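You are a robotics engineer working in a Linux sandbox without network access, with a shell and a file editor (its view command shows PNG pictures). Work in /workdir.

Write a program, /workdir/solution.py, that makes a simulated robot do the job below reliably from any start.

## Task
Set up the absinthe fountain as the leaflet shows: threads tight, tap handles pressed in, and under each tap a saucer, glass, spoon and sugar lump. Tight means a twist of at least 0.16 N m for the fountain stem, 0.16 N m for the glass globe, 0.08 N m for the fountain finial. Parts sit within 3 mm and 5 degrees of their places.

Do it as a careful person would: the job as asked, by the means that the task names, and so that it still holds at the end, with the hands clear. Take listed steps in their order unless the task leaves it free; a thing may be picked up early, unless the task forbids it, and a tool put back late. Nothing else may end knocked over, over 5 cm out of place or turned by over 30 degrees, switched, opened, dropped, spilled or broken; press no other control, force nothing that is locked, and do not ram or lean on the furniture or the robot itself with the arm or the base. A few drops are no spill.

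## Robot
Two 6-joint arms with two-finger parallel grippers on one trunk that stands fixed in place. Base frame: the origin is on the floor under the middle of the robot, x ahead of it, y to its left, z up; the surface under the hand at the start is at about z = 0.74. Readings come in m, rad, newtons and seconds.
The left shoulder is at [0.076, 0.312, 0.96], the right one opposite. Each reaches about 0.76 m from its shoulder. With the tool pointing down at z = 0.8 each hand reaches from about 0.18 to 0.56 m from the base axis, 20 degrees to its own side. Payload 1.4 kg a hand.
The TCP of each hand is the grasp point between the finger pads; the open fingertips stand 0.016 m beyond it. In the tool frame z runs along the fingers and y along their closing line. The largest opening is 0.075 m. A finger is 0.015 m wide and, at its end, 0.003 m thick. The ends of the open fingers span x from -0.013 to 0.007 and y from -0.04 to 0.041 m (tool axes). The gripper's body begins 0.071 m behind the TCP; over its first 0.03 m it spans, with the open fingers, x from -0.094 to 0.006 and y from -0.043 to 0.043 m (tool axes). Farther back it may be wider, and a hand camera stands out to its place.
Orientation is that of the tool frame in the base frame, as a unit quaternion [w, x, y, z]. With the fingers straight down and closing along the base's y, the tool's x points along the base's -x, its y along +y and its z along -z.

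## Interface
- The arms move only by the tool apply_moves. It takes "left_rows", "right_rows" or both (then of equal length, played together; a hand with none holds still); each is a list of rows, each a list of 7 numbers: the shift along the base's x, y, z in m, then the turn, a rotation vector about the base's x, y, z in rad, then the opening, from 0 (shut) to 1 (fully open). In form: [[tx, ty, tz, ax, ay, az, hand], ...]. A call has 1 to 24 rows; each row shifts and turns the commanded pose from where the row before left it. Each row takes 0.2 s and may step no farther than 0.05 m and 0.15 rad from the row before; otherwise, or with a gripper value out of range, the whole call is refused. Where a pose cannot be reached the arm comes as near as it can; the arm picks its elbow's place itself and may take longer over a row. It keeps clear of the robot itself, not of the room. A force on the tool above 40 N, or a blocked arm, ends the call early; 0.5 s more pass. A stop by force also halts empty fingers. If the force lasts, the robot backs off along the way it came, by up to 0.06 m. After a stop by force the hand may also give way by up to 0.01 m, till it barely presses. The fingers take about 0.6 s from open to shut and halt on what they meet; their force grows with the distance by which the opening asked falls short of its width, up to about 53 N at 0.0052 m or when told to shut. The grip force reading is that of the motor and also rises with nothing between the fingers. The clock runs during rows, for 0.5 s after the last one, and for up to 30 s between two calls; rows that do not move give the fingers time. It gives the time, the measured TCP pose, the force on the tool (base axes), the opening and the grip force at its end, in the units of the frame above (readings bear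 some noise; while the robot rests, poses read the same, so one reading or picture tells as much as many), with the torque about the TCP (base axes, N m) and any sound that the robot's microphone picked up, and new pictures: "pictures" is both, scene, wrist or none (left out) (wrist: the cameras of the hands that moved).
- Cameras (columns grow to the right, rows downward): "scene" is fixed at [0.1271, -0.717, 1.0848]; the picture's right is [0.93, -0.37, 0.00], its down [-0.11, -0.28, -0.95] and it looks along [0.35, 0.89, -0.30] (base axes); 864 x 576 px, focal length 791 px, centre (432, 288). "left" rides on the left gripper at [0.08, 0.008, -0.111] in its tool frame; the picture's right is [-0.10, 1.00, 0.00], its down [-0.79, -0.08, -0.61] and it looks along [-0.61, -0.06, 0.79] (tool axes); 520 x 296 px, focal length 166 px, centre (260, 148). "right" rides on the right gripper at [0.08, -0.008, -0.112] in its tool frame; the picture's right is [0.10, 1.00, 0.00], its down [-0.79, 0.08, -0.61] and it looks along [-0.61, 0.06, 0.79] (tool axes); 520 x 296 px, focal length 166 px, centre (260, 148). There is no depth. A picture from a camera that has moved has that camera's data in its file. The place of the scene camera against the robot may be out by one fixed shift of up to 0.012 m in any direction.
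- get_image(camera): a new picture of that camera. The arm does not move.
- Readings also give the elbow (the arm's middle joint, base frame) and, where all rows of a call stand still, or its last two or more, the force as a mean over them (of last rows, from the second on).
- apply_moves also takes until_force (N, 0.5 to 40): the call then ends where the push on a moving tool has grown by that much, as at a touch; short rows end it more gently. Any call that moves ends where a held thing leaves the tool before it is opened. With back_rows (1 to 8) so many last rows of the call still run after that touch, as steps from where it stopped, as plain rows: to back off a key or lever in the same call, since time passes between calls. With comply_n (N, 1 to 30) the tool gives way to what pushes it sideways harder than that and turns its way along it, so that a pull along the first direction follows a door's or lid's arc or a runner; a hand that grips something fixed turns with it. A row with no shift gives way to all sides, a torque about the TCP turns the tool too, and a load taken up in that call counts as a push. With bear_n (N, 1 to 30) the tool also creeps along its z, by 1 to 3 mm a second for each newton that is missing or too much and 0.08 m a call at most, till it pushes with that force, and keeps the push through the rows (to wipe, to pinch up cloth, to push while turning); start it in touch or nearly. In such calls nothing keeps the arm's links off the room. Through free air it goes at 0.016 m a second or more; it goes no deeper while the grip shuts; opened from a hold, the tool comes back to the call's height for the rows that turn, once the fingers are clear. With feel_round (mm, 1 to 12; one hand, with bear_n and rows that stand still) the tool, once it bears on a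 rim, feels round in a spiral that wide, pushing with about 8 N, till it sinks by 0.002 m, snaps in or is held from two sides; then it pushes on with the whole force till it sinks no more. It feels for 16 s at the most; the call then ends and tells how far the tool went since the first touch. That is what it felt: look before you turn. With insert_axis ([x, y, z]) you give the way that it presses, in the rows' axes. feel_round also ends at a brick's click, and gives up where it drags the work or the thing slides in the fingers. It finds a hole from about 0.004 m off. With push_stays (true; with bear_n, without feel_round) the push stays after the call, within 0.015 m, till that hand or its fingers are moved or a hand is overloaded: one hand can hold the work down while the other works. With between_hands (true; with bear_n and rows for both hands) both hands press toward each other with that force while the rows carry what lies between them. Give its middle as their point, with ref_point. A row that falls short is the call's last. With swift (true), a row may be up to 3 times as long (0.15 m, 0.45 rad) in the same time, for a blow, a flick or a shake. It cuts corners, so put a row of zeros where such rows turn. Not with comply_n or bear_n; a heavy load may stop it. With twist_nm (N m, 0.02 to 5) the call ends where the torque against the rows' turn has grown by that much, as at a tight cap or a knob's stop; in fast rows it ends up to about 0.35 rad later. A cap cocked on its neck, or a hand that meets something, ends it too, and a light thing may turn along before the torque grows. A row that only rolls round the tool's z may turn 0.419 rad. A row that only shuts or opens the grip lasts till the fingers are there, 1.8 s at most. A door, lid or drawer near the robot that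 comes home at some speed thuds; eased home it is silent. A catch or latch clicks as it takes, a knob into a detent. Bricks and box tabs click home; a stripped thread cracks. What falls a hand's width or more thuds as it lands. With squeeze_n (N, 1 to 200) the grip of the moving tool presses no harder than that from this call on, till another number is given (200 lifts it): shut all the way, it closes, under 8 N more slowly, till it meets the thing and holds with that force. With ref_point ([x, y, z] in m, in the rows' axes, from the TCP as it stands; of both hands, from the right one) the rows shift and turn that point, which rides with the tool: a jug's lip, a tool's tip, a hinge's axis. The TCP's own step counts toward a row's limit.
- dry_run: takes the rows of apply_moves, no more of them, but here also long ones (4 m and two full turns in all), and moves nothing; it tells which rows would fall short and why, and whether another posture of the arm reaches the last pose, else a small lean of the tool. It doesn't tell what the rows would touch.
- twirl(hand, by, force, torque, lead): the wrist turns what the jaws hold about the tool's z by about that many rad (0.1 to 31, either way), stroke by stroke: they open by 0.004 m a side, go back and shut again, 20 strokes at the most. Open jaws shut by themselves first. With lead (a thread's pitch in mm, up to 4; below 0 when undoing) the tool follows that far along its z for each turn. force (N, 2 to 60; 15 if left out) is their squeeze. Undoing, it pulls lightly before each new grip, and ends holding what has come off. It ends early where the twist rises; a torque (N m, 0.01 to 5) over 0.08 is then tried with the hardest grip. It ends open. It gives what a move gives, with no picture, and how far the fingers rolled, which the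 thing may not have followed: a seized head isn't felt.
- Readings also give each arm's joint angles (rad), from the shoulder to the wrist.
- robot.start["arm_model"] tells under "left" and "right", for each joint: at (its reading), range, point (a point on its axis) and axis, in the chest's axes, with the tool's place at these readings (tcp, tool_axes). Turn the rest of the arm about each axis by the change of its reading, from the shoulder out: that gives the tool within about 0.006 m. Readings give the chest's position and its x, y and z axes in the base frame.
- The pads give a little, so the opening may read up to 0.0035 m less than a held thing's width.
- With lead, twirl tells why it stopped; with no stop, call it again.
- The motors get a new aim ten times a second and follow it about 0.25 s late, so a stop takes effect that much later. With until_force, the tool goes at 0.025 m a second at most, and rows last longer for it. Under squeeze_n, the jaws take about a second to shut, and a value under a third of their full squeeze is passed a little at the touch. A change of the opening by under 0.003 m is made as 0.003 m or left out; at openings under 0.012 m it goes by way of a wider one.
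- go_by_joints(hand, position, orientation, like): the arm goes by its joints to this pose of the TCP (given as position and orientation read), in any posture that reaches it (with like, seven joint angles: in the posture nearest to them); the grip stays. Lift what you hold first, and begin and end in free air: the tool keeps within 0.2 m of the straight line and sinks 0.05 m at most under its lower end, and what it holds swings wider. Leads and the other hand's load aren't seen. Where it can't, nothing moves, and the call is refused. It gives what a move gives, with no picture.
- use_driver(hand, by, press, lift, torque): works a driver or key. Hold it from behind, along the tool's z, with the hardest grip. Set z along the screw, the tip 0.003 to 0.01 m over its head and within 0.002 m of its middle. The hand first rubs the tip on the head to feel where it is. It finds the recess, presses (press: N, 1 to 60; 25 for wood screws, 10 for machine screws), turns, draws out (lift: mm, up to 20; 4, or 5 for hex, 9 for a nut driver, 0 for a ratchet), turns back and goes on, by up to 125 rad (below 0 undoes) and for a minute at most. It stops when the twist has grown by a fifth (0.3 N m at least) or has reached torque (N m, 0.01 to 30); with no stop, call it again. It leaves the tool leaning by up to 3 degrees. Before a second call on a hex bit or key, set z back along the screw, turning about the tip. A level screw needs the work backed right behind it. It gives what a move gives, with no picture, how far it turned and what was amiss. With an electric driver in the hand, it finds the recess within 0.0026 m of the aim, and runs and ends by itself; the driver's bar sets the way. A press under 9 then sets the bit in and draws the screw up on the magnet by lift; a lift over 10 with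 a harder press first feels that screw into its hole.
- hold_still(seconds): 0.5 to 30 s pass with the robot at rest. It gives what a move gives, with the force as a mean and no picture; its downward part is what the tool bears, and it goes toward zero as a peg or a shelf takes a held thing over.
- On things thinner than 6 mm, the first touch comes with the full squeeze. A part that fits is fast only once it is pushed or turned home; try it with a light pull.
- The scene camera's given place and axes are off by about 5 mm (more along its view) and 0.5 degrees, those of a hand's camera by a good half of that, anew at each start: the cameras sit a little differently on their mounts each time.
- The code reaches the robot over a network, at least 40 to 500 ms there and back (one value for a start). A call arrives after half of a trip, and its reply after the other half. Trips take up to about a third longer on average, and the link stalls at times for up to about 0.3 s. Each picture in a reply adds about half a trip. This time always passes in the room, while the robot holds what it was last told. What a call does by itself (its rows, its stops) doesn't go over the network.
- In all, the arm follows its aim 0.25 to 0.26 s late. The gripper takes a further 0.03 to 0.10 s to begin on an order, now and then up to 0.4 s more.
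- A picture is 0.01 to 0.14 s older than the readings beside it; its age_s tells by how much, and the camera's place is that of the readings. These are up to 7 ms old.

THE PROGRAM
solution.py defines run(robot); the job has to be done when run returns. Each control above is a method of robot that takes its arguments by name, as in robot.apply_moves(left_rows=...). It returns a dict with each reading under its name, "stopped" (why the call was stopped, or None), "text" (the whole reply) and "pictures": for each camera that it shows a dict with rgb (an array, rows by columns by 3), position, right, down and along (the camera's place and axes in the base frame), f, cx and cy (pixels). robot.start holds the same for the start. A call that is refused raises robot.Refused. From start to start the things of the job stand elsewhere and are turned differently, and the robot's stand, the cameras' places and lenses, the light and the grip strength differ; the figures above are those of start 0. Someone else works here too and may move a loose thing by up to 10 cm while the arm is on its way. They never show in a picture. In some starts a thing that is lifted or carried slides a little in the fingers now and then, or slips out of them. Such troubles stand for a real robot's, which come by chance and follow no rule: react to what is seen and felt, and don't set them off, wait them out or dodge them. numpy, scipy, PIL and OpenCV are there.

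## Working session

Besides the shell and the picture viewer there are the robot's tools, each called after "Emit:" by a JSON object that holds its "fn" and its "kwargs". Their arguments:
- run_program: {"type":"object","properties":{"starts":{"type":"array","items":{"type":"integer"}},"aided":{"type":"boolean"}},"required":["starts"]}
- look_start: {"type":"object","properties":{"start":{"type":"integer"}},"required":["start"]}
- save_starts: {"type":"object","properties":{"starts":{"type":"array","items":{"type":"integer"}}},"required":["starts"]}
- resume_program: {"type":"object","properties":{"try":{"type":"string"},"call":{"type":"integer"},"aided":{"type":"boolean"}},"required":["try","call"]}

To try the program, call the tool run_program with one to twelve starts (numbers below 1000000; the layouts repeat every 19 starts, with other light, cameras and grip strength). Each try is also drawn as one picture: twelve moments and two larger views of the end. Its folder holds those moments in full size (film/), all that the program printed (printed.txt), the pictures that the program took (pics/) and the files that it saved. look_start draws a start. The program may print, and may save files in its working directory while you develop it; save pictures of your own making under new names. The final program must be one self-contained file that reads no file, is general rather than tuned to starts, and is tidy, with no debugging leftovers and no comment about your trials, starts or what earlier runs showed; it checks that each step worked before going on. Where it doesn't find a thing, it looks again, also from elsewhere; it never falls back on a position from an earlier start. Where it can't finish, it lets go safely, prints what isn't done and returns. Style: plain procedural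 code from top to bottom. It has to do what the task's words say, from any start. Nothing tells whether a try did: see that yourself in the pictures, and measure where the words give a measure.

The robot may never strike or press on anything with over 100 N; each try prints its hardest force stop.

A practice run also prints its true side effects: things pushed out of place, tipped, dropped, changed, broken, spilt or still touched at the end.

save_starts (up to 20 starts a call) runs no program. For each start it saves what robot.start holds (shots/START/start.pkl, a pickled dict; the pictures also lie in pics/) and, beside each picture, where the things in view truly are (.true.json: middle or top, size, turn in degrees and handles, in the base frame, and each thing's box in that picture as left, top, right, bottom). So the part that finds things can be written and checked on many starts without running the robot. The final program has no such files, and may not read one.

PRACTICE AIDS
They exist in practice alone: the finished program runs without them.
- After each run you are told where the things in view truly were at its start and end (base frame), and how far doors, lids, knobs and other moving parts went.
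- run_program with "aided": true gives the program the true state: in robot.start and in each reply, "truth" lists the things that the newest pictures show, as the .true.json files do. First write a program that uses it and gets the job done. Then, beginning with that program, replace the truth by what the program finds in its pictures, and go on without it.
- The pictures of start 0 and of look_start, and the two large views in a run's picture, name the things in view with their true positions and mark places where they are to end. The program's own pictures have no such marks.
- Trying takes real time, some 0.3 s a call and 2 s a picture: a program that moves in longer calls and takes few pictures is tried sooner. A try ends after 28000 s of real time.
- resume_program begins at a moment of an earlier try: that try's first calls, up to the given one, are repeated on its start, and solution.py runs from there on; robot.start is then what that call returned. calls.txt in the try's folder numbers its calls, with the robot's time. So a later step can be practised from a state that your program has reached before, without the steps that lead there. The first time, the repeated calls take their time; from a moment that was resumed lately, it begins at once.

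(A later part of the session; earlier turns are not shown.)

```bash
cd /workdir; cat src/grip.py
```

```text
def across(low, high, width, cost=0.0):
    """A hold across a round part's axis, between two heights."""
    return (0, 0, low), (0, 0, high), EY, width, cost


HOLDS = {
    "stem": [across(34, 46, 18.2, 0.3), across(80, 100, 30.4), across(105, 150, 22, 0.5), across(155, 183, 17), across(204, 206, 28.8)],
    "bar": [((0, 0, 10), (0, 0, 12), (np.sin(a), np.cos(a), 0), 35.6, 0.0) for a in rad([-35, -20, 0, 20, 35])]
           + [((28, 0, 9.2), (45, 0, 9.2), (0, np.cos(a), np.sin(a)), 9.8, 1.5) for a in rad([-30, 0, 30])],
    "washer": [across(1.5, 1.5, 31.8)],
    "globe": [across(1, 4, 50), across(133, 138, 65.6)],
    "handle": [((0, y, 20), (0, y, 28), EX, 21.6, 0.0) for y in (-2, 2)] + [((0, 0, 26), (0, 0, 29), EY, 5.4, 0.0), across(3, 7, 9, 2.0)],
    "guard": [across(106, 110, 13.4), across(106, 110, 13.4), across(60, 90, 5.8, 0.3)],
    "lid": [across(33, 34, 4.4)],
    "crowned lid": [across(44, 47, 21.6)],
    "finial": [across(16, 19, 21.6), across(16, 19, 21.6), ((0, 0, 16.5), (0, 0, 16.5), EZ, 33, 2.0)],
    "saucer": [((0, 46, 14.5), (0, 48, 15.9), (0, -0.575, 0.818), 3.0, 0.0)],
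    "glass": [across(84, 105, 62), across(84, 105, 62), across(116, 121, 67, 2.0)],
    "spoon": [((-62, 0, 1), (-50, 0, 1), EY, 10.2, 0.0), ((-22, 0, 1), (-14, 0, 1), EY, 42, 0.5)],
    "sugar": [((0, 0, 9), (0, 0, 12), EY, 15.6, 0.0)],
}
SPARES = {"saucer": (3.3, 4), "guard": (4, 6), "lid": (4, 6), "sugar": (4, 6)}
PAD = np.array([(x, 0, z) for z in (16, 13, 10, 7, 4, 0, -4, -9, -15, -22, -29) for x in np.linspace(6, -9 - 0.7 * (16 - z), 7)]) / 1000
CORNER_BALLS = [0, 4, 47, 53, 54, 58, 101, 107, -1]


def grips_of(thing, count=3600):
    """Many ways to hold a kind of thing: tool poses in its frame, with widths, openings and costs."""
    kind = thing.kind
    if (thing.name, kind) not in S.grips:
        choice = rng.integers(len(HOLDS[kind]), size=count)
        low, high, closing, width, cost = (np.array(column, float)[choice] for column in zip(*HOLDS[kind]))
        contact, closing = (low + rng.uniform(size=(count, 1)) * (high - low)) / 1000, unit(closing) * rng.choice([-1, 1], (count, 1))
        R = tool_frame(np.cross(closing, rng.normal(size=(count, 3))), closing)
        depth = rng.choice([0.0145, 0.013, 0.012, 0.01, 0.008, 0.005, 0.001, -0.003], count)
        aside = np.where(rng.uniform(size=count) < 0.35, rng.uniform(0.0, 0.003, count), 0.25 * depth - 0.005)
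        frames = pose(R, contact - R[..., 0] * aside[:, None] - R[..., 2] * depth[:, None])
        width, spare = width / 1000, rng.choice(SPARES.get(kind, (3.5, 5, 7, 7, 11)), count) / 1000

        def room(points):
            return pieces_distance(thing.shape.pieces, carry(frames, points).reshape(-1, 3)).reshape(count, -1)

        bite = room(np.concatenate([PAD + np.outer(side * width / 2, EY)[:, None] for side in (-1, 1)], 1)).min(1)
        width, opening = width - 2 * bite, np.minimum(width - 2 * bite + 2 * spare, MAX_GAP)
        free = (room(hand_balls("left", opening)) - HAND_RADII).min(1)
        kept = (np.abs(bite) < (0.003 if kind in ("stem", "glass") else 0.0012)) & (free > (0.001 if kind in SPARES else 0.003))
        cost = cost + 4 * ramp(depth, 0.007, 0.016) ** 3 + 0.3 * ramp(depth, 0.002, -0.004) + 0.8 * ramp(free, 0.009, 0.003) + (0.5 + 300 * aside) * (aside > 0)
        S.grips[thing.name, kind] = Bag(frames=frames[kept], contact=contact[kept], width=width[kept], opening=opening[kept], cost=cost[kept])
    return S.grips[thing.name, kind]


def grip_number(grips, k):
    return Bag(frame=grips.frames[k], contact=grips.contact[k], width=grips.width[k], opening=grips.opening[k], number=k, faults=0)


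def like_places(form, place, count=24):
    """The places at which a thing looks the same as at this one."""
    count = form.folds or count
    return place @ pose(axis_turn(2, np.arange(count) * 2 * np.pi / count))


def site(form, place, entry=None, skip=(), turn=0.0, slack=((0, 0),), push=0.0, count=24):
    """Where a thing is or is to go.

    It comes straight down from the height of the entry, may touch the things in skip and has then to be turned clockwise or pushed.
    Slack lists the tilts and heights at which it may be let go.
    """
    choices = [(shifted(like, lift * up()) @ turn_about(form.centre, tilt * EX), lift, 6 * abs(tilt) + 100 * lift)
               for (tilt, lift), like in product(slack, like_places(form, place, count))]
    places, lifts, costs = map(np.array, zip(*choices))
    checks = [pose(p=np.outer((entry or 0.02) - lifts, up()))]
    checks += [np.broadcast_to(turn_about(place[:3, 3], -turn * up()), places.shape)] * (turn > 0)
    return Bag(origin=place[:3, 3], places=places, costs=costs, checks=checks, entry=entry, skip=skip, turn=turn, push=push)


def strain(form, places, contact, closing):
    """The cost of the turning load that a thing's weight puts on a grip."""
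    moment = 9.81 * form.mass * np.cross(form.weight_at - contact, places[..., 2, :3])
    twisting = np.abs((moment * closing).sum(-1))
    return 5 * twisting + 25 * np.maximum(twisting - 0.12, 0) + 2 * norm(moment, axis=-1)


def posture_cost(q, reach):
    return 1.5 * ramp(reach, 0.25, 0) ** 2 + 0.15 * (q[..., 4] - np.pi / 2) ** 2 + 0.08 * q[..., 5] ** 2


def over_table(hand, T, openings):
    return (carry(inv(S.table) @ T, hand_balls(hand, openings)[:, CORNER_BALLS])[..., 2] - HAND_RADII[CORNER_BALLS]).min(1)


def hold_table(hand, thing, where, grips, allowed=None, most=1200):
    """The cost of holding a thing at each of a site's places with each of the grips."""
    allowed = np.arange(len(grips.cost)) if allowed is None else allowed
    costs = np.full((len(where.places), len(grips.cost)), np.inf)
    T = where.places[:, None] @ grips.frames[allowed]
    q, reach = solve(hand, T)
    p, g = np.nonzero(reach > 0)
    T, q, reach, g = T[p, g], q[p, g], reach[p, g], allowed[g]
    for check in where.checks:
        reach = np.minimum(reach, solve(hand, check[p] @ T)[1])
    cost = where.costs[p] + grips.cost[g] / 2 + strain(thing.shape, where.places[p], grips.contact[g], grips.frames[g, :3, 1])
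    for failed in S.failures:
        cost = cost + 2 * ramp(norm((T - failed)[:, :3] * (1, 1, 1, 5), axis=(1, 2)), 0.7, 0.2)
    if where.push:
        torque = where.push * jacobian(hand, q, where.origin)[:, 5]
        reach, cost = np.minimum(reach, within_limits(told_joints(hand, q, torque))), cost + 0.6 * norm(torque[:, 3:], axis=1)
    kept = np.nonzero((over_table(hand, T, grips.opening[g]) > 0) & (reach > 0))[0]
    kept = kept[np.argsort((cost + posture_cost(q, reach))[kept] + rng.exponential(1.0, len(kept)))[:3 * most]]
    for some in np.split(kept, range(most // 2, len(kept), most // 2)):
        if len(some) and np.isfinite(costs).sum() < most / 4:
            spare = np.minimum(reach[some], laden_room(hand, q[some], thing.shape, where.places[p[some]], MAX_LAG if where.entry else MAX_LIFT_LAG))
            room = clearance(hand, q[some], grips.opening[g[some]], (thing.name,), load=None, partner=False)
            if thing.shape.size < 0.06:
                room = np.minimum(room, clearance(hand, q[some], grips.width[g[some]], (thing.name,), load=None, partner=False))
            total = cost[some] + posture_cost(q[some], spare) + 2 * ramp(room, 0.008, 0) ** 3
            costs[p[some], g[some]] = np.where((room > 0) & (spare > 0), total, np.inf)
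    return costs


def hold_costs(hand, thing, where, allowed=None, most=1200):
    """For each grip of a thing, the least cost of holding it so at a site, and at which of the site's places."""
    costs = hold_table(hand, thing, where, grips_of(thing), allowed, most)
    return costs.min(0), where.places[costs.argmin(0)]


def passage(hand, thing, place, grip, where):
    """How the empty hand gets to a thing at a place, and how the thing gets away from there; or None."""
    T, kept = place @ grip.frame, (thing.pose, thing.in_hand, S.held[hand])
    thing.pose, S.held[hand] = place, None
    empty = way_out(hand, T, grip.opening)
    thing.in_hand, S.held[hand] = inv(grip.frame), thing
    loaded = None
    if empty and where.entry is None:
        loaded = way_out(hand, T, grip.width, True, where.skip)
    elif empty:
        rise = where.entry - (place[:3, 3] - where.origin) @ up()
        shifts = np.outer(np.linspace(0, rise, int(rise / 0.008) + 2)[1:], up())
        turned = [turn_about(place[:3, 3], -share * where.turn * up()) @ shifted(T, shifts[0]) for share in (0.3, 0.6, 1)]
        q, reach = solve(hand, np.concatenate([shifted(T, shifts), turned]))
        room = min(clearance(hand, q, grip.width, load=None, partner=False).min(),
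                   clearance(hand, q, grip.width, where.skip, partner=False).min())
        loaded = Bag(shifts=shifts, cost=posture_cost(q, reach).max() / 2 + 2 * ramp(room, 0.005, 0) ** 2) if reach.min() > 0 and room > 0.0005 else None
    thing.pose, thing.in_hand, S.held[hand] = kept
    return Bag(place=place, in_hand=inv(grip.frame), origin=where.origin, empty=empty.shifts, loaded=loaded.shifts, cost=empty.cost + loaded.cost) if loaded else None


def best_move(hand, thing, here, source, there, target, tries=14):
    """The best grip that works at two sites, given the hold costs of both."""
    grips, total, best = grips_of(thing), source[0] + target[0], None
    for _ in range(tries):
        k = total.argmin()
        if total[k] >= (best.cost - 1.2 if best else np.inf):
            break
        grip = grip_number(grips, k)
        start = passage(hand, thing, source[1][k], grip, here)
        end = start and passage(hand, thing, target[1][k], grip, there)
        if end and (not best or total[k] + start.cost + end.cost < best.cost):
            best = Bag(hand=hand, grip=grip, start=start, end=end, site=there, onward=[], cost=total[k] + start.cost + end.cost)
        total = total + 0.5 * (norm(source[1][:, :3] @ grips.frames - source[1][k, :3] @ grip.frame, axis=(1, 2)) < 0.25)
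        total[k] = np.inf
    return best


def direct_move(thing, here, there, targets):
    """The best move of a thing between two sites by either hand, given the hold costs at the second; or None."""
    moves = [best_move(hand, thing, here, hold_costs(hand, thing, here, np.nonzero(np.isfinite(target[0]))[0]), there, target)
             for hand, target in targets.items()]
    return min(filter(None, moves), key=lambda move: move.cost, default=None)


def free_spots(thing, lean=0.0, count=5000):
    """Places on the table, or in a recess of the plinth, where a thing could be put down, if need be leaning by an angle."""
    form, plinth = thing.shape, S.things["plinth"]
    rests = [pose(axis_turn(1, tilt)) @ rest for rest in form.rests[:2 if thing.hand or thing.pose[2, 2] < 0.9 else form.usual] for tilt in (-lean, lean)]
    rests = np.array([pose(p=-carry(rest, form.links[:, 0])[:, 2].min() * EZ) @ rest for rest in rests])
    x, y = (rng.uniform(-1, 1, (count, 2)) * TABLE_HALF).T
    places = on_table(x, y, rng.uniform(-np.pi, np.pi, count), rests[rng.integers(len(rests), size=count)])
    points = carry(places, form.skin[::len(form.skin) // 50 + 1])
    local = carry(inv(S.table), points)
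    inside = ((np.abs(local[..., :2]) < TABLE_HALF - 0.025).all(-1) | (local[..., 2] > 0.012)).all(1) & (local[..., 0].max(1) < TABLE_HALF[0] - 0.04)
    places = places[inside][room_for(points[inside], 0.0, (thing.name, "room")) > 0.015]
    recesses = [plinth.pose @ at(x, 0, 15) for x in (-118, 118) if thing.kind in ("globe", "stem", "glass", "guard", "crowned lid")]
    return np.array([r for r in recesses if room_for(carry(r, form.skin), 0.0, (thing.name, "room", "plinth")) > 0.015] + list(places[:1000]))


def spot_site(thing, spot):
    return site(thing.shape, spot, 0.03, ("room", "plinth"), slack=[(0, 0), (0, 0.003), (0, 0.007)][:3 if thing.hand else 1])


def likely_grips(costs, count=60):
    return np.argsort(costs + rng.exponential(0.5, len(costs)))[:min(count, np.isfinite(costs).sum())]


def promise(thing, spots, holds, draws=50):
    """A quick guess at the cost of holding a thing at each of many spots with a grip that also works at another site."""
    grips, result = grips_of(thing), np.full(len(spots), np.inf)
    spins = like_places(thing.shape, np.eye(4))
    for hand, (costs, _) in holds.items():
        if np.isfinite(costs).any():
            g = rng.choice(likely_grips(costs), (len(spots), draws))
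            T = spots[:, None] @ spins[rng.integers(len(spins), size=g.shape)] @ grips.frames[g]
            q, reach = solve(hand, T)
            s, d = np.nonzero(reach > 0.05)
            cost = costs[g[s, d]] + posture_cost(q[s, d], reach[s, d]) + grips.cost[g[s, d]] / 2
            np.minimum.at(result, s, np.where(over_table(hand, T[s, d], grips.opening[g[s, d]]) > 0, cost, np.inf))
    return result


def link(thing, there, holds):
    """The hand that holds a thing best both at a site and at the one of the hold costs, with that cost and its hold costs there."""
    held = {hand: hold_costs(hand, thing, there, likely_grips(costs), 40) for hand, (costs, _) in holds.items()}
    hand = min(held, key=lambda hand: (held[hand][0] + holds[hand][0]).min())
    return Bag(hand=hand, held=held[hand], cost=(held[hand][0] + holds[hand][0]).min())


def plan_move(thing, goal, depth=1):
    """The next move that brings a thing to its goal: straight there, or to a free spot from which it gets on better."""
    engaged = norm(thing.pose[:3, 3] - goal.origin) < 0.015
    here = site(thing.shape, thing.pose, goal.entry if engaged else None, goal.skip if engaged else (), count=36)
    targets = {hand: hold_costs(hand, thing, goal) for hand in HANDS}
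    moves = [direct_move(thing, here, goal, targets)]
    for meant in thing.onward[-1:]:
        source, target = (hold_costs(meant.hand, thing, where, np.array([meant.grip.number])) for where in (here, goal))
        moves.append(best_move(meant.hand, thing, here, source, goal, target))
    best = min(filter(None, moves), key=lambda move: move.cost, default=None)
    limit = best.cost if best else np.inf
    if limit < 7 + 3 * len(thing.onward):
        return best
    sources, spots = {hand: hold_costs(hand, thing, here) for hand in HANDS}, free_spots(thing)
    for hand, source in sources.items():
        move = best_move(hand, thing, here, source, goal, hold_costs(hand, thing, goal, np.nonzero(np.isfinite(source[0]))[0]), 8)
        if move and move.cost < limit:
            best, limit = move, move.cost
    ahead, stops = promise(thing, spots, targets), []
    guesses = promise(thing, spots, sources) + ahead
    for k in np.argsort(guesses + rng.exponential(0.7, len(spots)))[:min(np.isfinite(guesses).sum(), 60)]:
        there = spot_site(thing, spots[k])
        first = link(thing, there, sources)
        last = link(thing, there, targets) if first.cost < np.inf else first
        stops += [(first.cost + last.cost, there, first, last)] * bool(last.cost < np.inf)
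        if len(stops) == 16:
            break
    for cost, there, first, last in sorted(stops, key=lambda stop: stop[0]):
        move = max(first.cost, last.cost) + 2.5 < limit and best_move(first.hand, thing, here, sources[first.hand], there, first.held, 6)
        onward = move and best_move(last.hand, thing, there, last.held, goal, targets[last.hand], 6)
        total = np.hypot(move.cost, onward.cost) + 2 if onward else np.inf
        if total < limit:
            best, limit, move.onward = move, total, [onward]
    if best is None and depth and any(np.isfinite(costs).any() for costs, _ in sources.values()):
        for k in np.argsort(ahead + 2 * (spots[:, 2, 2] < 0.9) + 4 * norm(spots[:, :3, 3] - thing.pose[:3, 3], axis=1) + rng.exponential(0.5, len(spots)))[:4]:
            best = best or plan_move(thing, spot_site(thing, spots[k]), 0)
    return best


def landing(thing, where):
    """How a held thing gets to a site with the grip as it is, or None."""
    grip = thing.grip
    grip.frame = inv(thing.in_hand)
    single = Bag(frames=grip.frame[None], contact=grip.contact[None], width=np.array([grip.width]), opening=np.array([grip.opening]), cost=np.zeros(1))
    costs, best = hold_table(thing.hand, thing, where, single)[:, 0], None
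    for k in np.argsort(costs)[:8]:
        way = costs[k] < (best.cost - 0.3 if best else np.inf) and passage(thing.hand, thing, where.places[k], grip, where)
        if way and (not best or way.cost + costs[k] < best.cost):
            best, way.cost = way, way.cost + costs[k]
    return best


def turning_grip(thing, push):
    """The hand, the grip and the start of the best long clockwise stroke round a standing thing."""
    grips, step, best = grips_of(thing), rad(10), None
    some = np.nonzero((grips.width > 0.02) & (grips.opening > grips.width + 0.007))[0]
    some = some[np.argsort(grips.cost[some] + rng.exponential(0.5, len(some)))[:90]]
    places = thing.pose @ pose(axis_turn(2, -step * np.arange(36)))
    for hand in HANDS:
        q, reach = solve(hand, places[:, None] @ grips.frames[some])
        torque = push * jacobian(hand, q, thing.pose[:3, 3])[..., 5, :]
        good = (np.minimum(reach, 0.05 + within_limits(told_joints(hand, q, torque))) > 0.08) & (np.abs(q - np.roll(q, 1, 0)).max(-1) < 0.45)
        if good.any():
            openings = np.broadcast_to(grips.opening[some], good.shape)[good]
            good[good] = clearance(hand, q[good], openings, (thing.name,), partner=False) > 0.003
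        runs = np.cumprod([np.roll(good, -k, 0) for k in range(18)], 0)
        effort = (runs * [np.roll(posture_cost(q, reach) + 0.6 * norm(torque[..., 3:], axis=-1), -k, 0) for k in range(18)]).max(0)
        costs = 60 / (runs.sum(0) + 0.1) + grips.cost[some] + effort
        for start, k in zip(*np.unravel_index(np.argsort(costs, None)[:12], costs.shape)):
            grip, count = grip_number(grips, some[k]), runs[:, start, k].sum()
            way = count > 3 and costs[start, k] < (best.cost if best else np.inf) and way_out(hand, places[start] @ grip.frame, grip.opening)
            if way and (not best or costs[start, k] + way.cost < best.cost):
                best = Bag(hand=hand, grip=grip, place=places[start], empty=way.shifts, angles=step * np.arange(count), cost=costs[start, k] + way.cost)
    if best is None:
        raise Trouble(f"no hand can turn the {thing.name}")
    return best
```

```bash
cd /workdir; cat src/look.py src/arm.py
```

```text
LEAST_SUPPORT = {"glass": 0.22, "globe": 0.18, "guard": 0.22, "saucer": 0.22, "spoon": 0.26, "handle": 0.17}
SEAT_SUPPORT = {**LEAST_SUPPORT, "spoon": 0.29, "sugar": 0.3, "washer": 0.33}


def look(hand):
    send(hand, [aimed(hand)])
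    return snap(hand)


def viewpoint(hand, point, rise, shun=(), skip=(), near=0.12, facing=(), count=6000):
    """Joint angles at which a hand's camera has a clear, near view of a point, or None.

    It looks down by about the angle of rise and across the shunned directions, and keeps off the other arm at the joint angles it faces.
    """
    bearing = np.arctan2(point[1] - 0.3 * SIDE[hand], point[0] - 0.06)
    R = aim(bearing + rng.uniform(-1.5, 1.5, count), rng.uniform(-0.4, 1.9, count), rng.normal(size=count) * 0.6)
    ray = unit(np.c_[rng.uniform(-0.9, 0.9, count), rng.uniform(-0.6, -0.17, count), np.ones(count)]) * near * 4 ** rng.uniform(size=(count, 1))
    T = pose(R, point - (R @ carry(S.mount[hand], ray)[..., None])[..., 0])
    q, reach = solve(hand, T)
    eyes = carry(T, S.mount[hand][:3, 3])
    ways = unit(eyes - point)
    cost = np.log(norm(ray, axis=1)) + np.abs(np.arcsin(ways[:, 2]) - rise) + 0.6 * norm(ray[:, :2] / ray[:, 2:] + (0, 0.33), axis=1) + 0.3 * posture_cost(q, reach)
    cost += sum(1.2 * np.maximum(ways @ unit(way), 0) ** 2 for way in shun)
    others = [arm_balls(other(hand), angles, gap(other(hand))) for angles in [joints(other(hand)), *facing]]
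    skip = (*skip, *[thing.name for thing in S.held.values() if thing])
    order = np.nonzero(reach > 0.02)[0]
    for some in np.array_split(order[np.argsort(cost[order])], len(order) // 160 + 1):
        if len(some):
            line = point + (eyes[some, None] - point) * np.linspace(0.12, 0.9, 20)[:, None]
            sight = np.minimum(room_for(line, 0.0, skip), room_between(line, 0.0, others[0]))
            cost[some] += ramp(sight, 0.018, 0.004)
            some = some[sight > 0.004]
        if len(some):
            balls = arm_balls(hand, q[some], gap(hand))
            some = some[(clearance(hand, q[some]) > 0.025) & (np.min([room_between(balls, RADII, arm) for arm in others], 0) > 0.04)]
        if len(some):
            return q[some[cost[some].argmin()]]
    return None


def resting(thing, shift=0.003):
    """The guess that a thing rests where it was last seen."""
    tilt, turn = (0.004, 0.03) if thing.parent or thing.kind == "plinth" else (0.01 if thing.pose[:3, 2] @ up() > 0.99 else 0.03, 0.1)
    return guess(thing.shape, thing.pose, doubt(thing.pose, shift, 0.0012, tilt, turn, up()), [thing.name])


def holding(thing, start=None):
    """The guess that a thing is still in the hand, though it may have turned about the closing line and slid down between the pads."""
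    start = thing.in_hand if start is None else start
    A, down = np.kron(np.eye(2), start[:3, :3].T), np.r_[0, 0, 0, up() @ tool(thing.hand)[:3, :3] * (1, 0, 1)]
    A[3:, :3] = np.cross(thing.grip.contact, start[:3, :3]).T
    spread = np.diag(np.square([0.015, 0.03, 0.015, 0.0012, 0.0008, 0.0012])) + 0.002 ** 2 * np.outer(down, down)
    return guess(thing.shape, start, A @ spread @ A.T, [thing.name], thing.hand)


def borne_out(thing, result):
    """Whether the newest pictures that show enough of a fitted thing agree with it."""
    shown = result.counts >= 15
    newest = shown & (result.times > result.times[shown].max(initial=0) - 2)
    return not shown.any() or min(result.support, 1.4 * result.each[newest].max()) > LEAST_SUPPORT.get(thing.kind, 0.22)


def difference(form, a, b):
    """How far apart (m) and how turned (rad) two places of a shape are, leaving out what its symmetry hides."""
    off = inv(a) @ b
    spin, span = np.arctan2(off[1, 0] - off[0, 1], off[0, 0] + off[1, 1]), 2 * np.pi / max(form.folds, 1)
    tilt = np.arccos(np.clip(off[2, 2], -1, 1))
    return norm(carry(off, form.centre) - form.centre), np.hypot(tilt, ((spin + span / 2) % span - span / 2) * (form.folds > 0))


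def shift_thing(thing, place):
    """Sets a thing's place, and takes along what is mounted on it."""
    for child in [t for t in S.things.values() if t.parent is thing]:
        shift_thing(child, place @ inv(thing.pose) @ child.pose)
    thing.pose = place


def check_place(thing, views, shift=0.003):
    """Fits a resting thing anew; a finial on its lid is found by the lid."""
    thing = thing.parent if thing.kind == "finial" and thing.parent else thing
    result = fit([resting(thing, shift)], views, (shift + 0.001, shift, 0.002, 0.001, 0.0005, 0.0003))
    note("place", thing, result, views)  # dev
    if borne_out(thing, result):
        shift_thing(thing, result.place)
    elif not (thing.parent and GLASS in thing.shape.paints):
        lose(family(thing)[-1], "is not where it was")


def check_neighbours(thing, views):
    """Makes sure that the larger loose parts round a thing are still where they were."""
    for each in list(S.things.values()):
        loose = each.kind in HOLDS and not (each in family(thing) or each.parent or each.hand or each.absent)
        if loose and each.shape.size > 0.03 and (thing.name, each.name) not in S.doubted and norm(horizontal(middle(each) - middle(thing))) < 0.25:
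            result = fit([resting(each)], views, (0.004, 0.002, 0.001, 0.0005))
            if result.counts.max() >= 30 and result.each[result.counts >= 30].max() < (0.22 if each.kind == "glass" else 0.17):
                note("neighbour", each, result, views)  # dev
                S.doubted.add((thing.name, each.name))
                lose(each, "has been moved")


def hold_scan(thing, views):
    """Likely ways for a thing to sit in the fingers after it has turned and slid, each with how far-fetched it is."""
    contact, down = carry(thing.in_hand, thing.grip.contact), -unit(up() @ tool(thing.hand)[:3, :3] * (1, 0, 1))
    turns = np.linspace(-1.3, 1.3, 2 * int(np.clip(thing.shape.size / 0.0025, 12, 24)) + 1)
    side = np.linspace(-1, 1, 41) * min(0.04, thing.shape.size)
    slides = np.stack(np.meshgrid(side, 0, side, indexing="ij"), -1)[:, 0]
    starts = [turn_about(contact, turn * EY) @ thing.in_hand for turn in turns]
    sums = np.array([sum(edge_scores(view, thing.shape, view.tools[thing.hand] @ start, slides @ view.tools[thing.hand][:3, :3].T, 70)
                         for view in views) for start in starts])
    odd = 0.03 * np.abs(turns)[:, None, None] + 0.3 * norm(slides, axis=-1) + 1.5 * norm(slides - np.maximum(slides @ down, 0)[..., None] * down, axis=-1)
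    scores = sums[:, 0] / (sums[:, 1] + 3000) - 0.6 * odd
    peaks = np.argwhere(scores == ndimage.maximum_filter(scores, 5))
    return [(shifted(starts[k], slides[i, j]), odd[k, i, j]) for k, i, j in peaks[np.argsort(-scores[tuple(peaks.T)])[:6]]]


def check_hold(thing, views):
    """Finds how a thing sits in the hand."""
    grip, contact = thing.grip, carry(thing.in_hand, thing.grip.contact)
    result = fit([holding(thing)], views, (0.005, 0.003, 0.002, 0.001, 0.0005, 0.0003), 0.002)
    note("hold", thing, result, views)  # dev
    loosened = abs(gap(thing.hand) - grip.width) > 0.0006
    if loosened or result.support < 0.33:
        tries = [(fit([holding(thing, start)], views, (0.003, 0.002, 0.001, 0.0005, 0.0003), 0.002), odd) for start, odd in hold_scan(thing, views)]
        merit, best = max(((t.support * min(1, t.counts.sum() / 40) - odd, t) for t, odd in tries), key=lambda pair: pair[0])
        if merit > (1.05 if loosened else 1.25) * result.support + 0.01:
            note("hold again", thing, best, views)  # dev
            result = best
    thing.in_hand, grip.contact, grip.width = result.place, carry(inv(result.place), contact), gap(thing.hand)
    grip.opening = min(max(grip.opening, grip.width + 0.007), MAX_GAP)


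def glance(point, count, height=None, skip=()):
    """New pictures of a point from several sides; the hands keep clear of whatever may stand round it up to a height."""
    views, ways = [], []
    hands = sorted(HANDS, key=lambda hand: (bool(S.held[hand]), abs(point[1] - 0.3 * SIDE[hand])))
    for rise in np.resize([0.8, 1.2, 0.6] if height else [0.4, 0.8], count):
        add_thing("unknown", KEEP_OFF, pose(S.table[:3, :3], point + (height or 0) * up())).absent = not height
        goals = ((hand, viewpoint(hand, point, rise, ways, ["unknown", *skip], 0.18 if height else 0.14)) for hand in hands)
        hand, goal = next(((hand, goal) for hand, goal in goals if goal is not None), (None, None))
        del S.things["unknown"]
        path = hand and plan_route(hand, goal, 0.028)
        if path is not None:
            go(hand, path)
            views.append(look(hand))
            ways.append(views[-1].pose[:3, 3] - point)
    return views


def seat_scan(thing, views, reach):
    """The place at which a thing shows best if it has been turned on its seat, and shifted within a reach."""
    side, span = np.arange(-reach, reach + 0.001, 0.002), 2 * np.pi / thing.shape.folds if thing.shape.folds else 0.0
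    shifts = np.stack(np.meshgrid(side, side), -1).reshape(-1, 2) @ S.table[:3, :2].T
    places = thing.pose @ pose(axis_turn(2, np.linspace(-span / 2, span / 2, int(span * thing.shape.size / 0.003) + 1)))
    sums = np.array([sum((edge_scores(view, thing.shape, place, shifts, 100) for view in views), np.zeros((2, len(shifts)))) for place in places])
    S.fields.clear()
    turn, shift = np.unravel_index((sums[:, 0] / (sums[:, 1] + 3000)).argmax(), (len(places), len(shifts)))
    return shifted(places[turn], shifts[shift])


def find_bar(bar):
    """Finds how the tap bar is turned on the stem, and gives the pictures that show it."""
    views = glance(middle(bar), 3, skip=[t.name for t in S.things.values() if family(t)[-1] is family(bar)[-1]])
    shift_thing(bar, seat_scan(bar, views, 0.0))
    check_place(bar, views, 0.002)
    return views


def relocate(thing):
    """Looks for a lost thing round its last place, and then farther and farther off."""
    spot, views, thing.sought = carry(inv(S.table), middle(thing))[:2], [], False
    members = [t.name for t in S.things.values() if family(t)[-1] is thing]
    for hand in HANDS:
        if not S.held[hand]:
            park(hand)
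    for reach in (0.12, 0.25, 1.3)[min(thing.misses // 2, 2):]:
        low, high = np.clip([spot - reach, spot + reach], -TABLE_HALF - 0.02, TABLE_HALF + 0.02)
        xs, ys = (np.linspace(a, b, 2 * int(np.ceil((b - a) / 0.26)) + 1)[1::2] for a, b in zip(low, high))
        for y, x in product(ys, xs):
            views += glance(carry(S.table, np.array([x, y, 0.02])), 4 if reach < 0.2 else 2, min(2 * thing.shape.size, 0.15) - 0.02, members)
        for thorough in (False, True):
            result = search(thing.kind, views, low, high, members, thorough)
            S.fields.clear()
            result and note("found %.2f" % result.score, thing, result, best_views(views, carry(result.start, thing.shape.centre), 8))  # dev
            if result and result.score > 1.3 * LEAST_SUPPORT.get(thing.kind, 0.22):
                shift_thing(thing, min(like_places(thing.shape, result.place), key=lambda place: norm(place - thing.pose)))
                thing.lost, thing.absent, thing.misses = False, False, thing.misses + 1
                if "bar" in members[1:]:
                    find_bar(S.things["bar"])
                return
    thing.lost, thing.absent = False, True
STIFFNESS = np.array([80.0, 80.0, 80.0, 10.0, 10.0, 10.0])
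STICTION = np.array([2.5, 3.5, 3.5, 3.5, 3.0, 2.5]) * 1e-3
LINK_MASSES = [(1, 1.47, (0, 0, 0.132)), (2, 0.98, (0.12, 0, 0.054)), (3, 0.47, (0.06, 0, 0)),
               (4, 0.4, (0, 0, 0)), (5, 0.7, (-0.035, 0, -0.09))]
LEAST_BEND = 0.36
MAX_GAP = 0.075
MAX_LAG = 0.075
MAX_LIFT_LAG = 0.088
MAX_BRIEF_LAG = 0.183

S = Bag(robot=None, now=None, table=None, aim={}, gap={}, sag={}, held={}, offset={}, flex={}, mount={}, things={}, fields={}, grips={},
        adrift=set(), doubted=set(), failures=[])


class Trouble(Exception):
    """A step did not go as planned and has to be tried again."""


class Impasse(Exception):
    """A step cannot be done."""


MISHAPS = (Trouble, ValueError, TypeError, AttributeError, LookupError, ArithmeticError)


def jacobian(hand, q, point=None):
    """Turn (first three rows) and shift of a point riding on the tool, for each joint."""
    frames, s = links(hand, q), SIDE[hand]
    point = frames[5][..., :3, 3] if point is None else point
    axes = np.stack([k * f[..., :3, i] for f, i, k in zip(frames, (2, 1, 1, 1, 2, 2), (-s, 1, 1, 1, s, -s))], -2)
    origins = np.stack([frames[k][..., :3, 3] for k in (0, 1, 2, 3, 4, 4)], -2)
    return np.swapaxes(np.concatenate([axes, np.cross(axes, point[..., None, :] - origins)], -1), -1, -2)


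def own_torque(hand, q):
    frames, torque = links(hand, q), np.zeros(np.shape(q))
    for k, mass, centre in LINK_MASSES:
        torque[..., :k + 1] -= 9.81 * mass * jacobian(hand, q, carry(frames[k], np.array(centre, float)))[..., 5, :k + 1]
    return torque


def weight_torque(hand, q, form, places):
    return -9.81 * form.mass * jacobian(hand, q, carry(places, form.weight_at))[..., 5, :]


def load_torque(hand, q):
    held = S.held[hand]
    return weight_torque(hand, q, held.shape, fk(hand, q) @ held.in_hand) if held else np.zeros(np.shape(q))


def told_joints(hand, q, torque):
    """The joint command at which the true angles are q, under outside torques."""
    return q - S.offset[hand] - S.flex[hand] * (own_torque(hand, q - S.offset[hand]) + torque) - torque / STIFFNESS


def read_joints(hand):
    q = np.array(S.now[hand + "_joint angles"])[JOINTS]
    J = jacobian(hand, q)[3:]
    return q + J.T @ np.linalg.solve(J @ J.T + 0.05 * np.eye(3), S.now[hand + "_position"] - fk(hand, q)[:3, 3])


def borne_torque(hand):
    """The torques that bend an arm now: its own weight, and what holds the joints off their command."""
    q = read_joints(hand)
    return own_torque(hand, q) + STIFFNESS * (q - aimed(hand))


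def joints(hand):
    return read_joints(hand) + S.offset[hand] + S.flex[hand] * borne_torque(hand)


def tool(hand):
    return fk(hand, joints(hand))


def gap(hand):
    return S.now[hand + "_finger_gap"]


def call(name, **arguments):
    try:
        S.now = getattr(S.robot, name)(**arguments)
    except S.robot.Refused as refusal:
        raise Trouble(f"the robot refused a call ({refusal})")


def motor_aim(hand, q, push=0.0, point=None):
    """The joint command that holds the true joint angles q against the load, and pushes down at a point."""
    return told_joints(hand, q, load_torque(hand, q) + push * jacobian(hand, q, point)[..., 5, :]) + S.sag[hand]


def most_push(hand, q, push, point, lag=MAX_LAG):
    """As much of a downward push as an arm can give before it is so far off its command that it counts as blocked."""
    pushes, q = push * np.linspace(0, 1, 21), np.atleast_2d(q)
    lags = norm(fk(hand, motor_aim(hand, q, pushes[:, None, None], point))[..., :3, 3] - fk(hand, q)[:, :3, 3], axis=-1).max(1)
    return pushes[(lags < lag) | (lags == lags.min())][-1]


def rows_to(hand, aims, gaps):
    """Rows that lead to joint commands, rounded as the robot rounds them, and the commanded pose after them."""
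    T, rows = S.aim[hand], []
    aims = aims + np.maximum(LEAST_BEND - aims[:, 2:3], 0) * (0, -0.5, 1, -0.5, 0, 0)
    for goal, opening in zip(fk(hand, np.clip(aims, Q_LOW + 0.02, Q_HIGH - 0.02)), np.broadcast_to(gaps, len(aims))):
        shift, turn = np.round([goal[:3, 3] - T[:3, 3], rotvec(goal[:3, :3] @ T[:3, :3].T)], 4)
        rows.append([*shift, *turn, np.clip(opening / MAX_GAP, 0, 1)])
        T = pose(rot(turn) @ T[:3, :3], T[:3, 3] + shift)
    return np.array(rows).tolist(), T


def let_go(thing):
    thing.pose, thing.since = tool(thing.hand) @ thing.in_hand, S.now["clock"]
    S.held[thing.hand] = thing.hand = None


def lose(thing, why):
    """Gives a thing up for lost; if it was held, the fingers open and draw back from whatever may still stand between them."""
    thing.lost, hand = True, thing.hand
    if hand:
        let_go(thing)
        get_clear(hand, thing.grip.opening + 0.01)
        thing.pose = shifted(thing.pose, -carry(inv(S.table) @ thing.pose, thing.shape.skin)[:, 2].min() * up())
    raise Trouble(f"the {thing.name} {why}")


def send(hand, aims, gaps=None, **options):
    """Plays a list of joint commands, one for each row; tells why it stopped early, if it did."""
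    gaps = S.gap[hand] if gaps is None else np.asarray(gaps, float)
    rows, T = rows_to(hand, np.atleast_2d(aims), gaps)
    call("apply_moves", **{hand + "_rows": rows}, pictures="none", **options)
    S.aim[hand], S.gap[hand] = T, float(np.ravel(gaps)[-1])
    stopped, held = S.now["stopped"] or "fell short" * ("short" in S.now["text"]), S.held[hand]
    if stopped:
        q, hanging = read_joints(hand), np.clip(-S.now[hand + "_force"][2] / (9.81 * held.shape.mass), 0, 1) if held else 0
        S.aim[hand], S.sag[hand] = fk(hand, q - hanging * load_torque(hand, q) / STIFFNESS), np.zeros(6)
        S.adrift.add(hand)
    if held and held.kind == "handle" and S.now["text"].rfind("snap") != S.now["text"].rfind("pop"):
        held.fast = S.now["text"].rfind("snap") > S.now["text"].rfind("pop")
    if held and ("left the tool" in stopped or gap(hand) < min(0.4 * held.grip.width, 0.004)):
        lose(held, "slipped out of the fingers")
    return stopped


def find_aim(hand):
    """A stop resets an arm's command; in free air that command can be told from where the arm hangs."""
    if hand in S.adrift and norm(held_back(hand, np.zeros(3))) > 0.006:
        q = read_joints(hand)
        log("  aim found", held_back(hand, np.zeros(3)) * 1000)  # dev
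        S.aim[hand] = fk(hand, q - load_torque(hand, q) / STIFFNESS)


def held_back(hand, point):
    """How far a point on the tool is kept from where the command and the load would put it."""
    q = read_joints(hand)
    return jacobian(hand, q, carry(fk(hand, q), point))[3:] @ (aimed(hand) + load_torque(hand, q) / STIFFNESS - q)


def aimed(hand):
    return ik(hand, S.aim[hand])[0]


def follow(hand, path, speed=1.0, push=0.0, point=None):
    """Moves through true joint angles, easing in and out; speed 1 is about 0.17 m a second."""
    path = np.concatenate([aimed(hand)[None], motor_aim(hand, np.atleast_2d(path), push and most_push(hand, path, push, point), point)])
    fine = np.concatenate([np.linspace(a, b, 12, endpoint=False) for a, b in zip(path, path[1:])] + [path[-1:]])
    T = fk(hand, fine)
    turn = np.linalg.norm(rotvec(T[1:, :3, :3] @ np.swapaxes(T[:-1, :3, :3], 1, 2)), axis=1)
    cost = np.maximum(np.linalg.norm(np.diff(T[:, :3, 3], axis=0), axis=1) / 0.034, turn / 0.135)
    far = np.r_[0, np.cumsum(np.maximum(cost, np.abs(np.diff(fine, axis=0)).max(1) / 0.16) + 1e-9)] / speed
    legs = int(np.ceil(far[-1] / 21))
    for leg in range(legs):
        count = int(np.ceil(far[-1] / legs)) + 2
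        pace = np.minimum(1, np.minimum(np.arange(1, count + 1), np.arange(count, 0, -1)) / 2.5)
        at = (leg + np.cumsum(pace) / pace.sum()) * far[-1] / legs
        aims = np.stack([np.interp(at, far, fine[:, j]) for j in range(6)], 1)
        step = np.diff(np.r_[aimed(hand)[None], aims], axis=0)
        stopped = send(hand, aims + STICTION * np.tanh(np.cumsum(step[::-1], 0)[::-1] / 0.004) * (speed < 0.6))
        if stopped:
            return stopped
    return None


def nudge(hand, goal, point, step):
    """Adds a step to the joint command, and with it what a point that rides on the tool still lacks of its place at the goal."""
    q = joints(hand)
    here = carry(fk(hand, q), point)
    J = jacobian(hand, q, here)[3:]
    lack = carry(fk(hand, goal), point) - here - J @ step
    step = step + np.r_[np.linalg.solve(J[:, :3].T @ J[:, :3] + 0.002 * np.eye(3), 0.9 * J[:, :3].T @ lack), 0, 0, 0]
    send(hand, [aimed(hand) + step * min(1, 0.04 / (np.abs(step).max() + 1e-9))] * 2)


def settle(hand, goal, point=np.zeros(3), tolerance=0.0008, tries=7):
    """Brings a point that rides on the tool precisely to where it is at the goal's true joint angles; gives up if something is in the way."""
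    for turn in range(tries):
        q = joints(hand)
        miss, step = carry(fk(hand, goal), point) - carry(fk(hand, q), point), np.r_[0, 0, 0, (goal - q)[1:4].sum(), (goal - q)[4:]]
        step *= np.abs(step) > 0.012
        if norm(miss) < tolerance * (1 + turn / 10) and np.abs(step).max() < 0.025:
            break
        if held_back(hand, point) @ unit(miss) > 0.011:
            log("  settle blocked", miss * 1000, held_back(hand, point) * 1000, felt(hand))  # dev
            follow(hand, q, 0.25)
            return False
        nudge(hand, goal, point, step)
    S.sag[hand] = S.sag[hand] + aimed(hand) - motor_aim(hand, goal)
    return True
```

```bash
cd /workdir; cat src/plan.py
```

```text
FINGER_LAYERS = [(14.5, -9, 3), (10.5, -12, 4), (6, -16, 5), (0.5, -21, 6.5), (-6, -27, 8.5), (-14, -35, 11),
                 (-24, -44, 14), (-36, -58, 18), (-50, -90, 24), (-62, -94, 24)]
FINGER_BALLS = np.array([(x, thick / 2, z, thick / 2) for z, back, thick in FINGER_LAYERS
                         for x in np.linspace(6 - thick / 2, back + thick / 2, 5 if z > -45 else 7)]) / 1000
PALM_BALLS = np.array([(x, y, -82, 17) for x in (-9, -32, -56, -79) for y in (-32, -11, 11, 32)]
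                      + [(-44, 0, z, 35) for z in (-110, -135, -160)] + [(-82, 0, -105, 19)]
                      + [(x, 0, -120, 10) for x in (-4, 10, 24, 38, 52, 66)]) / 1000
ARM_BALLS = [(1, [(0, 0, z, 0.045) for z in (0.08, 0.14, 0.2)] + [(0, 0, UPPER, 0.065)]),
             (2, [(0, 0, FORE_Z, 0.055)] + [(x, 0, FORE_Z, 0.043) for x in (0.05, 0.1, 0.15, 0.2)] + [(FORE_X, 0, FORE_Z, 0.047)]),
             (3, [(0.035, 0, 0.02, 0.044), (WRIST, 0, 0.058, 0.047), (WRIST, 0, 0.005, 0.046)])]
ARM_COUNT = sum(len(balls) for _, balls in ARM_BALLS)
HAND_RADII = np.r_[FINGER_BALLS[:, 3], FINGER_BALLS[:, 3], PALM_BALLS[:, 3], 0.02]
RADII = np.r_[[ball[3] for _, balls in ARM_BALLS for ball in balls], HAND_RADII]
JOINT_REACH = np.array([0.55, 0.6, 0.45, 0.28, 0.2, 0.13])


def hand_balls(hand, opening):
    """The middles of balls that fill the gripper and its camera, in the tool frame."""
    finger = FINGER_BALLS[:, :3] + np.multiply.outer(opening, EY / 2)[..., None, :]
    body = np.r_[PALM_BALLS[:, :3], [(0.0885, 0.008 * SIDE[hand], -0.1225)]]
    return np.concatenate([finger, finger * (1, -1, 1), np.broadcast_to(body, finger.shape[:-2] + body.shape)], -2)


def arm_balls(hand, q, opening):
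    frames = links(hand, q)
    return np.concatenate([carry(frames[k], np.array(b)[:, :3]) for k, b in ARM_BALLS] + [carry(frames[5], hand_balls(hand, opening))], -2)


def other(hand):
    return HANDS[hand == "left"]


def world_pose(thing):
    return thing.pose if thing.hand is None else tool(thing.hand) @ thing.in_hand


def room_for(points, radii, skip=(), cap=0.03):
    """Least distance from each row of balls to the things in the room."""
    flat, sizes = points.reshape(-1, 3), np.broadcast_to(radii, points.shape[:-1]).ravel()
    least = np.full(len(flat), cap)
    low, high = flat.T - sizes - cap, flat.T + sizes + cap
    lowest, highest = low.min(1), high.max(1)
    for name, thing in S.things.items():
        if name in skip or thing.absent:
            continue
        place = world_pose(thing) if S.held.get(thing.hand) is thing else thing.pose
        corners = carry(place, thing.shape.corners)
        a, b = corners.min(0), corners.max(0)
        if (a < highest).all() and (b > lowest).all():
            near = np.nonzero((low[2] < b[2]) & (high[1] > a[1]) & (low[1] < b[1]) & (high[0] > a[0]) & (low[0] < b[0]) & (high[2] > a[2]))[0]
            local = (flat[near] - place[:3, 3]) @ place[:3, :3]
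            least[near] = np.minimum(least[near], pieces_distance(thing.shape.pieces, local) - sizes[near])
    return least.reshape(points.shape[:-1]).min(-1)


def room_between(points, radii, others):
    """Least distance from each row of balls to the balls of the other arm."""
    flat = points.reshape(-1, 3)
    least = np.full(len(flat), np.inf)
    near = np.nonzero(((flat > others.min(0) - 0.15) & (flat < others.max(0) + 0.15)).all(1))[0]
    for some in np.array_split(near, len(near) // 8000 + 1):
        square = (flat[some] ** 2).sum(1) + (others ** 2).sum(1)[:, None] - 2 * others @ flat[some].T
        least[some] = (np.sqrt(np.maximum(square, 0)) - RADII[:, None]).min(0)
    return (least.reshape(points.shape[:-1]) - radii).min(-1)


def clearance(hand, q, opening=None, skip=(), load="skin", partner=True):
    """Room left round an arm and what it holds, for each row of true joint angles."""
    q, held = np.atleast_2d(q), S.held[hand]
    points = arm_balls(hand, q, max(S.gap[hand], gap(hand)) if opening is None else opening)
    skip = tuple(skip) + ((held.name,) if held else ())
    x, y, z = np.moveaxis(points[:, ARM_COUNT - 3:], -1, 0)
    trunk = np.where(z < 0.87, 0.14, 0.09) + np.where(z < 0.87, 0.017, 0.035) * ramp(np.abs(y), 0.2, 0.12) * ramp(z, 1.25, 1.15)
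    body = np.minimum(np.hypot(x - 0.06, y - 0.3 * SIDE[hand]) - 0.05, x - trunk)
    elbow = np.maximum(points[:, 3, 0] - 0.135, np.abs(points[:, 3, 1]) - 0.09)
    result = np.minimum(room_for(points, RADII, skip), np.minimum((body - RADII[ARM_COUNT - 3:]).min(1), elbow))
    cargo = carry(fk(hand, q) @ held.in_hand, getattr(held.shape, load)) if held and load else None
    if cargo is not None:
        result = np.minimum(result, np.minimum(room_for(cargo, 0.0, skip), cargo[..., 0].min(1) - 0.14))
    if partner:
        others = arm_balls(other(hand), joints(other(hand)), gap(other(hand)))
        result = np.minimum(result, room_between(points, RADII, others))
        if cargo is not None:
            result = np.minimum(result, room_between(cargo[:, ::2], 0.002, others))
    return result


def within_limits(q):
    return np.minimum(q - Q_LOW, Q_HIGH - q).min(-1) - 0.03


def laden_room(hand, q, form, places, lag=MAX_LAG):
    """The room that is left when a load makes the arm sag: an arm too far off its command counts as blocked."""
    told = told_joints(hand, q, weight_torque(hand, q, form, places))
    return np.minimum(within_limits(told), 12 * (lag - norm(fk(hand, told)[..., :3, 3] - fk(hand, q)[..., :3, 3], axis=-1)))


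def solve(hand, T, lag=MAX_LAG):
    """True joint angles for true tool poses, with the room that the limits leave (below 0: out of reach)."""
    q, inside = ik(hand, T)
    stretch = np.where(inside < np.minimum(q - Q_LOW, Q_HIGH - q).min(-1), inside, 1.0)
    room = np.minimum(within_limits(q - S.offset[hand]), np.minimum(stretch, q[..., 2] - LEAST_BEND))
    held = S.held[hand]
    return q, np.minimum(room, laden_room(hand, q, held.shape, T @ held.in_hand, lag)) if held else room


def between(a, b, step=0.012):
    return np.linspace(a, b, int(np.abs(b - a) @ JOINT_REACH / step) + 2)


def detours(hand, nodes, start, goal, count=40):
    """Joint angles to try on a way round: some near the nodes of a search, some with the arm drawn in or up."""
    T = fk(hand, nodes[np.int32(len(nodes) * np.sqrt(rng.uniform(size=count)))])
    reach, sway, lift, back = rng.choice([0.0, 0.4, 1.0, 2.0], (4, count, 1))
    shifts = (0.012 + 0.025 * reach) * rng.normal(size=(count, 3)) + 0.035 * lift * EZ - 0.035 * back * T[:, :3, 2]
    near = pose(rot(0.13 * sway * rng.normal(size=(count, 3))) @ T[:, :3, :3], T[:, :3, 3] + shifts)
    q = start + np.clip(rng.uniform(-0.3, 1.3, (count, 1)), 0, 1) * (goal - start)
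    q[:, 1:5] += rng.uniform(0.6, 1.1, (count, 1)) * (rng.uniform((-0.6, 0.7, 0.2, 1.1), (-0.1, 1.9, 1.4, 2.0), (count, 4)) - q[:, 1:5])
    q, room = solve(hand, np.concatenate([near, fk(hand, q + 0.15 * sway * rng.normal(size=q.shape))]))
    return rng.permutation(q[room > 0])


def route(hand, goal, margin, skip, care):
    """A path of joint angles from where the arm is to the goal that keeps clear of everything known, or None.

    Two trees of clear moves are grown from its ends till they meet. Near an end that is tight, and with less care, less than the margin will do.
    """
    ends = np.array([joints(hand), goal])
    tips, tight = fk(hand, ends)[:, :3, 3], np.minimum(clearance(hand, ends, skip=skip, load="sparse") - 0.002, margin * care)

    def clear(q):
        away = norm(fk(hand, q)[:, None, :3, 3] - tips, axis=-1) + 0.05 * np.abs(q[:, None] - ends).max(-1)
        return clearance(hand, q, skip=skip, load="sparse") >= np.minimum((tight + 0.13 * care * away).min(1), margin * (1 + care) / 2)

    def farthest(pairs, step):
        lines = [between(a, b, step) for a, b in pairs]
        fine = np.split(clear(np.concatenate(lines)), np.cumsum([len(line) for line in lines])[:-1])
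        return [line[max(np.argmin(np.r_[good, False]) - 1, 0)] for line, good in zip(lines, fine)]

    def free(a, b):
        return all((farthest([(a, b)], step)[0] == b).all() for step in (0.08, 0.012))

    def grow(tree, targets):
        nearest = [min(tree, key=lambda path: np.abs(path[-1] - q) @ JOINT_REACH) for q in targets]
        paths = [path + [q] for path, q in zip(nearest, farthest([(path[-1], q) for path, q in zip(nearest, targets)], 0.013 + margin * care / 2))]
        tree += [path for path in paths if np.abs(path[-1] - path[-2]) @ JOINT_REACH > 0.02]
        return paths

    if free(*ends):
        return ends[1:]
    trees = [[[end]] for end in ends]
    for turn in range(int(12 / care)):
        targets = detours(hand, np.array([path[-1] for path in trees[turn % 2]]), *ends)[:24]
        targets = targets[clear(targets)][:6] if len(targets) else targets
        grown = grow(trees[turn % 2], targets) if len(targets) else []
        met = [a + b[-2::-1] for a, b in zip(grown, grown and grow(trees[1 - turn % 2], [a[-1] for a in grown])) if (a[-1] == b[-1]).all()]
        for path in sorted(met, key=lambda path: (np.abs(np.diff(path, axis=0)) @ JOINT_REACH).sum()):
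            path = path[::-1] if turn % 2 else path
            for k in range(len(path) - 2, 0, -1):
                if free(path[k - 1], path[k + 1]):
                    del path[k]
            if clearance(hand, np.concatenate([between(a, b, 0.006) for a, b in zip(path, path[1:])]), skip=skip).min() > min(tight.min() - 0.002, 0.003):
                return np.array(path[1:])
    return None


def plan_route(hand, goal, margin, skip=()):
    paths = (route(hand, goal, margin, skip, care) for care in (1, 0.5, 0.25, 0.15))
    return next((path for path in paths if path is not None), None)


def go(hand, path, speed=1.0):
    find_aim(hand)
    S.sag[hand] = np.zeros(6)
    stopped = follow(hand, path, speed)
    if hand in S.adrift and not stopped:
        find_aim(hand)
        S.adrift.remove(hand)
        stopped = follow(hand, path[-1], 0.5)
    if stopped and norm(tool(hand)[:3, 3] - fk(hand, path[-1])[:3, 3]) > 0.02:
        raise Trouble(f"the {hand} arm was held up: {stopped}")


def travel(hand, goal, speed=1.0, margin=0.02, skip=()):
    """Moves by a clear route to true joint angles."""
    find_aim(hand)
    path = plan_route(hand, goal, margin, skip)
    if path is None:
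        raise Trouble(f"no clear way for the {hand} arm")
    go(hand, path, speed)


def shifted(T, shifts):
    return pose(T[:3, :3], T[:3, 3] + shifts)


def way_out(hand, T, opening, loaded=False, skip=()):
    """The best short straight way by which the tool gets clear from a tight place, or what it holds gets to where it can rise.

    It gives the shifts along that way and a cost, or None.
    """
    back = -T[:3, 2]
    ways = [unit(back + k * up()) * length for k in (0, 0.5, 1.5, 50) for length in (0.03, 0.055)]
    ways += [unit(back + k * T[:3, 0]) * 0.04 for k in (-0.7, 0.7)]
    if loaded:
        ways = ways[2:8] + [length * (axis_turn(2, a) @ unit((1, 0, rise))) for a in np.arange(18) * np.pi / 9
                            for rise, length in ((0.08, 0.07), (0.15, 0.13), (0.4, 0.1), (1, 0.06))]
    shifts = np.array(ways)[:, None] * np.array([0.06, 0.15, 0.3, 0.45, 0.6, 0.8, 1])[:, None] + loaded * 0.002 * up()
    first = clearance(hand, solve(hand, T)[0], opening, skip, partner=False)[0]
    q, reach = solve(hand, shifted(T, shifts), np.linspace(MAX_LIFT_LAG, MAX_LAG, 7))
    for some in np.split(np.arange(len(ways)), [6] if loaded else []):
        some = some[reach[some].min(1) > 0]
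        some = some[clearance(hand, q[some, -1], opening, skip, partner=False) > 0.006] if len(some) else some
        if len(some) and loaded:
            cargo = carry(shifted(T, shifts[some, -1:] + np.outer((0.02, 0.04, 0.07), up())) @ S.held[hand].in_hand, S.held[hand].shape.skin[::2])
            some = some[room_for(cargo, 0.0, (*skip, S.held[hand].name)).min(1) > 0.004]
        if len(some):
            room = clearance(hand, q[some].reshape(-1, 6), opening, skip, partner=False).reshape(len(some), -1)
            cost = 60 * (0.02 - np.minimum(room[:, -1], 0.02)) + 100 * (0.008 - np.minimum(room, 0.008)).mean(1) + 3 * norm(shifts[some, -1], axis=1)
            cost[room.min(1) < min(first - 0.001, 0.002)] = np.inf
            if cost.min() < (1.0 if loaded and some[0] < 6 else np.inf):
                return Bag(shifts=shifts[some[cost.argmin()]], cost=cost.min())
    return None


def add_thing(name, form, place):
    S.things[name] = Bag(name=name, kind=name.rstrip(" 12"), shape=form, pose=place, hand=None, in_hand=None, grip=None, since=0.0,
                         parent=None, seat=None, lost=False, absent=False, done=False, fast=False, sought=False, amiss=False, misses=0, faults=0,
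                         home=None, onward=[], off=np.zeros(3), lead=np.zeros(3))
    return S.things[name]


def hand_mask(view):
    """Where the hand hides the room in its own camera's picture."""
    mask = np.zeros(view.rgb.shape[:2], np.uint8)
    pixels, depth = project(view, carry(view.tool, hand_balls(view.hand, view.gap)[:-7]))
    for (u, v), d, r in zip(pixels, depth, HAND_RADII):
        cv2.circle(mask, (int(u), int(v)), int((r + 0.002) / d * view.f * 1.1), 1, -1)
    return mask
```

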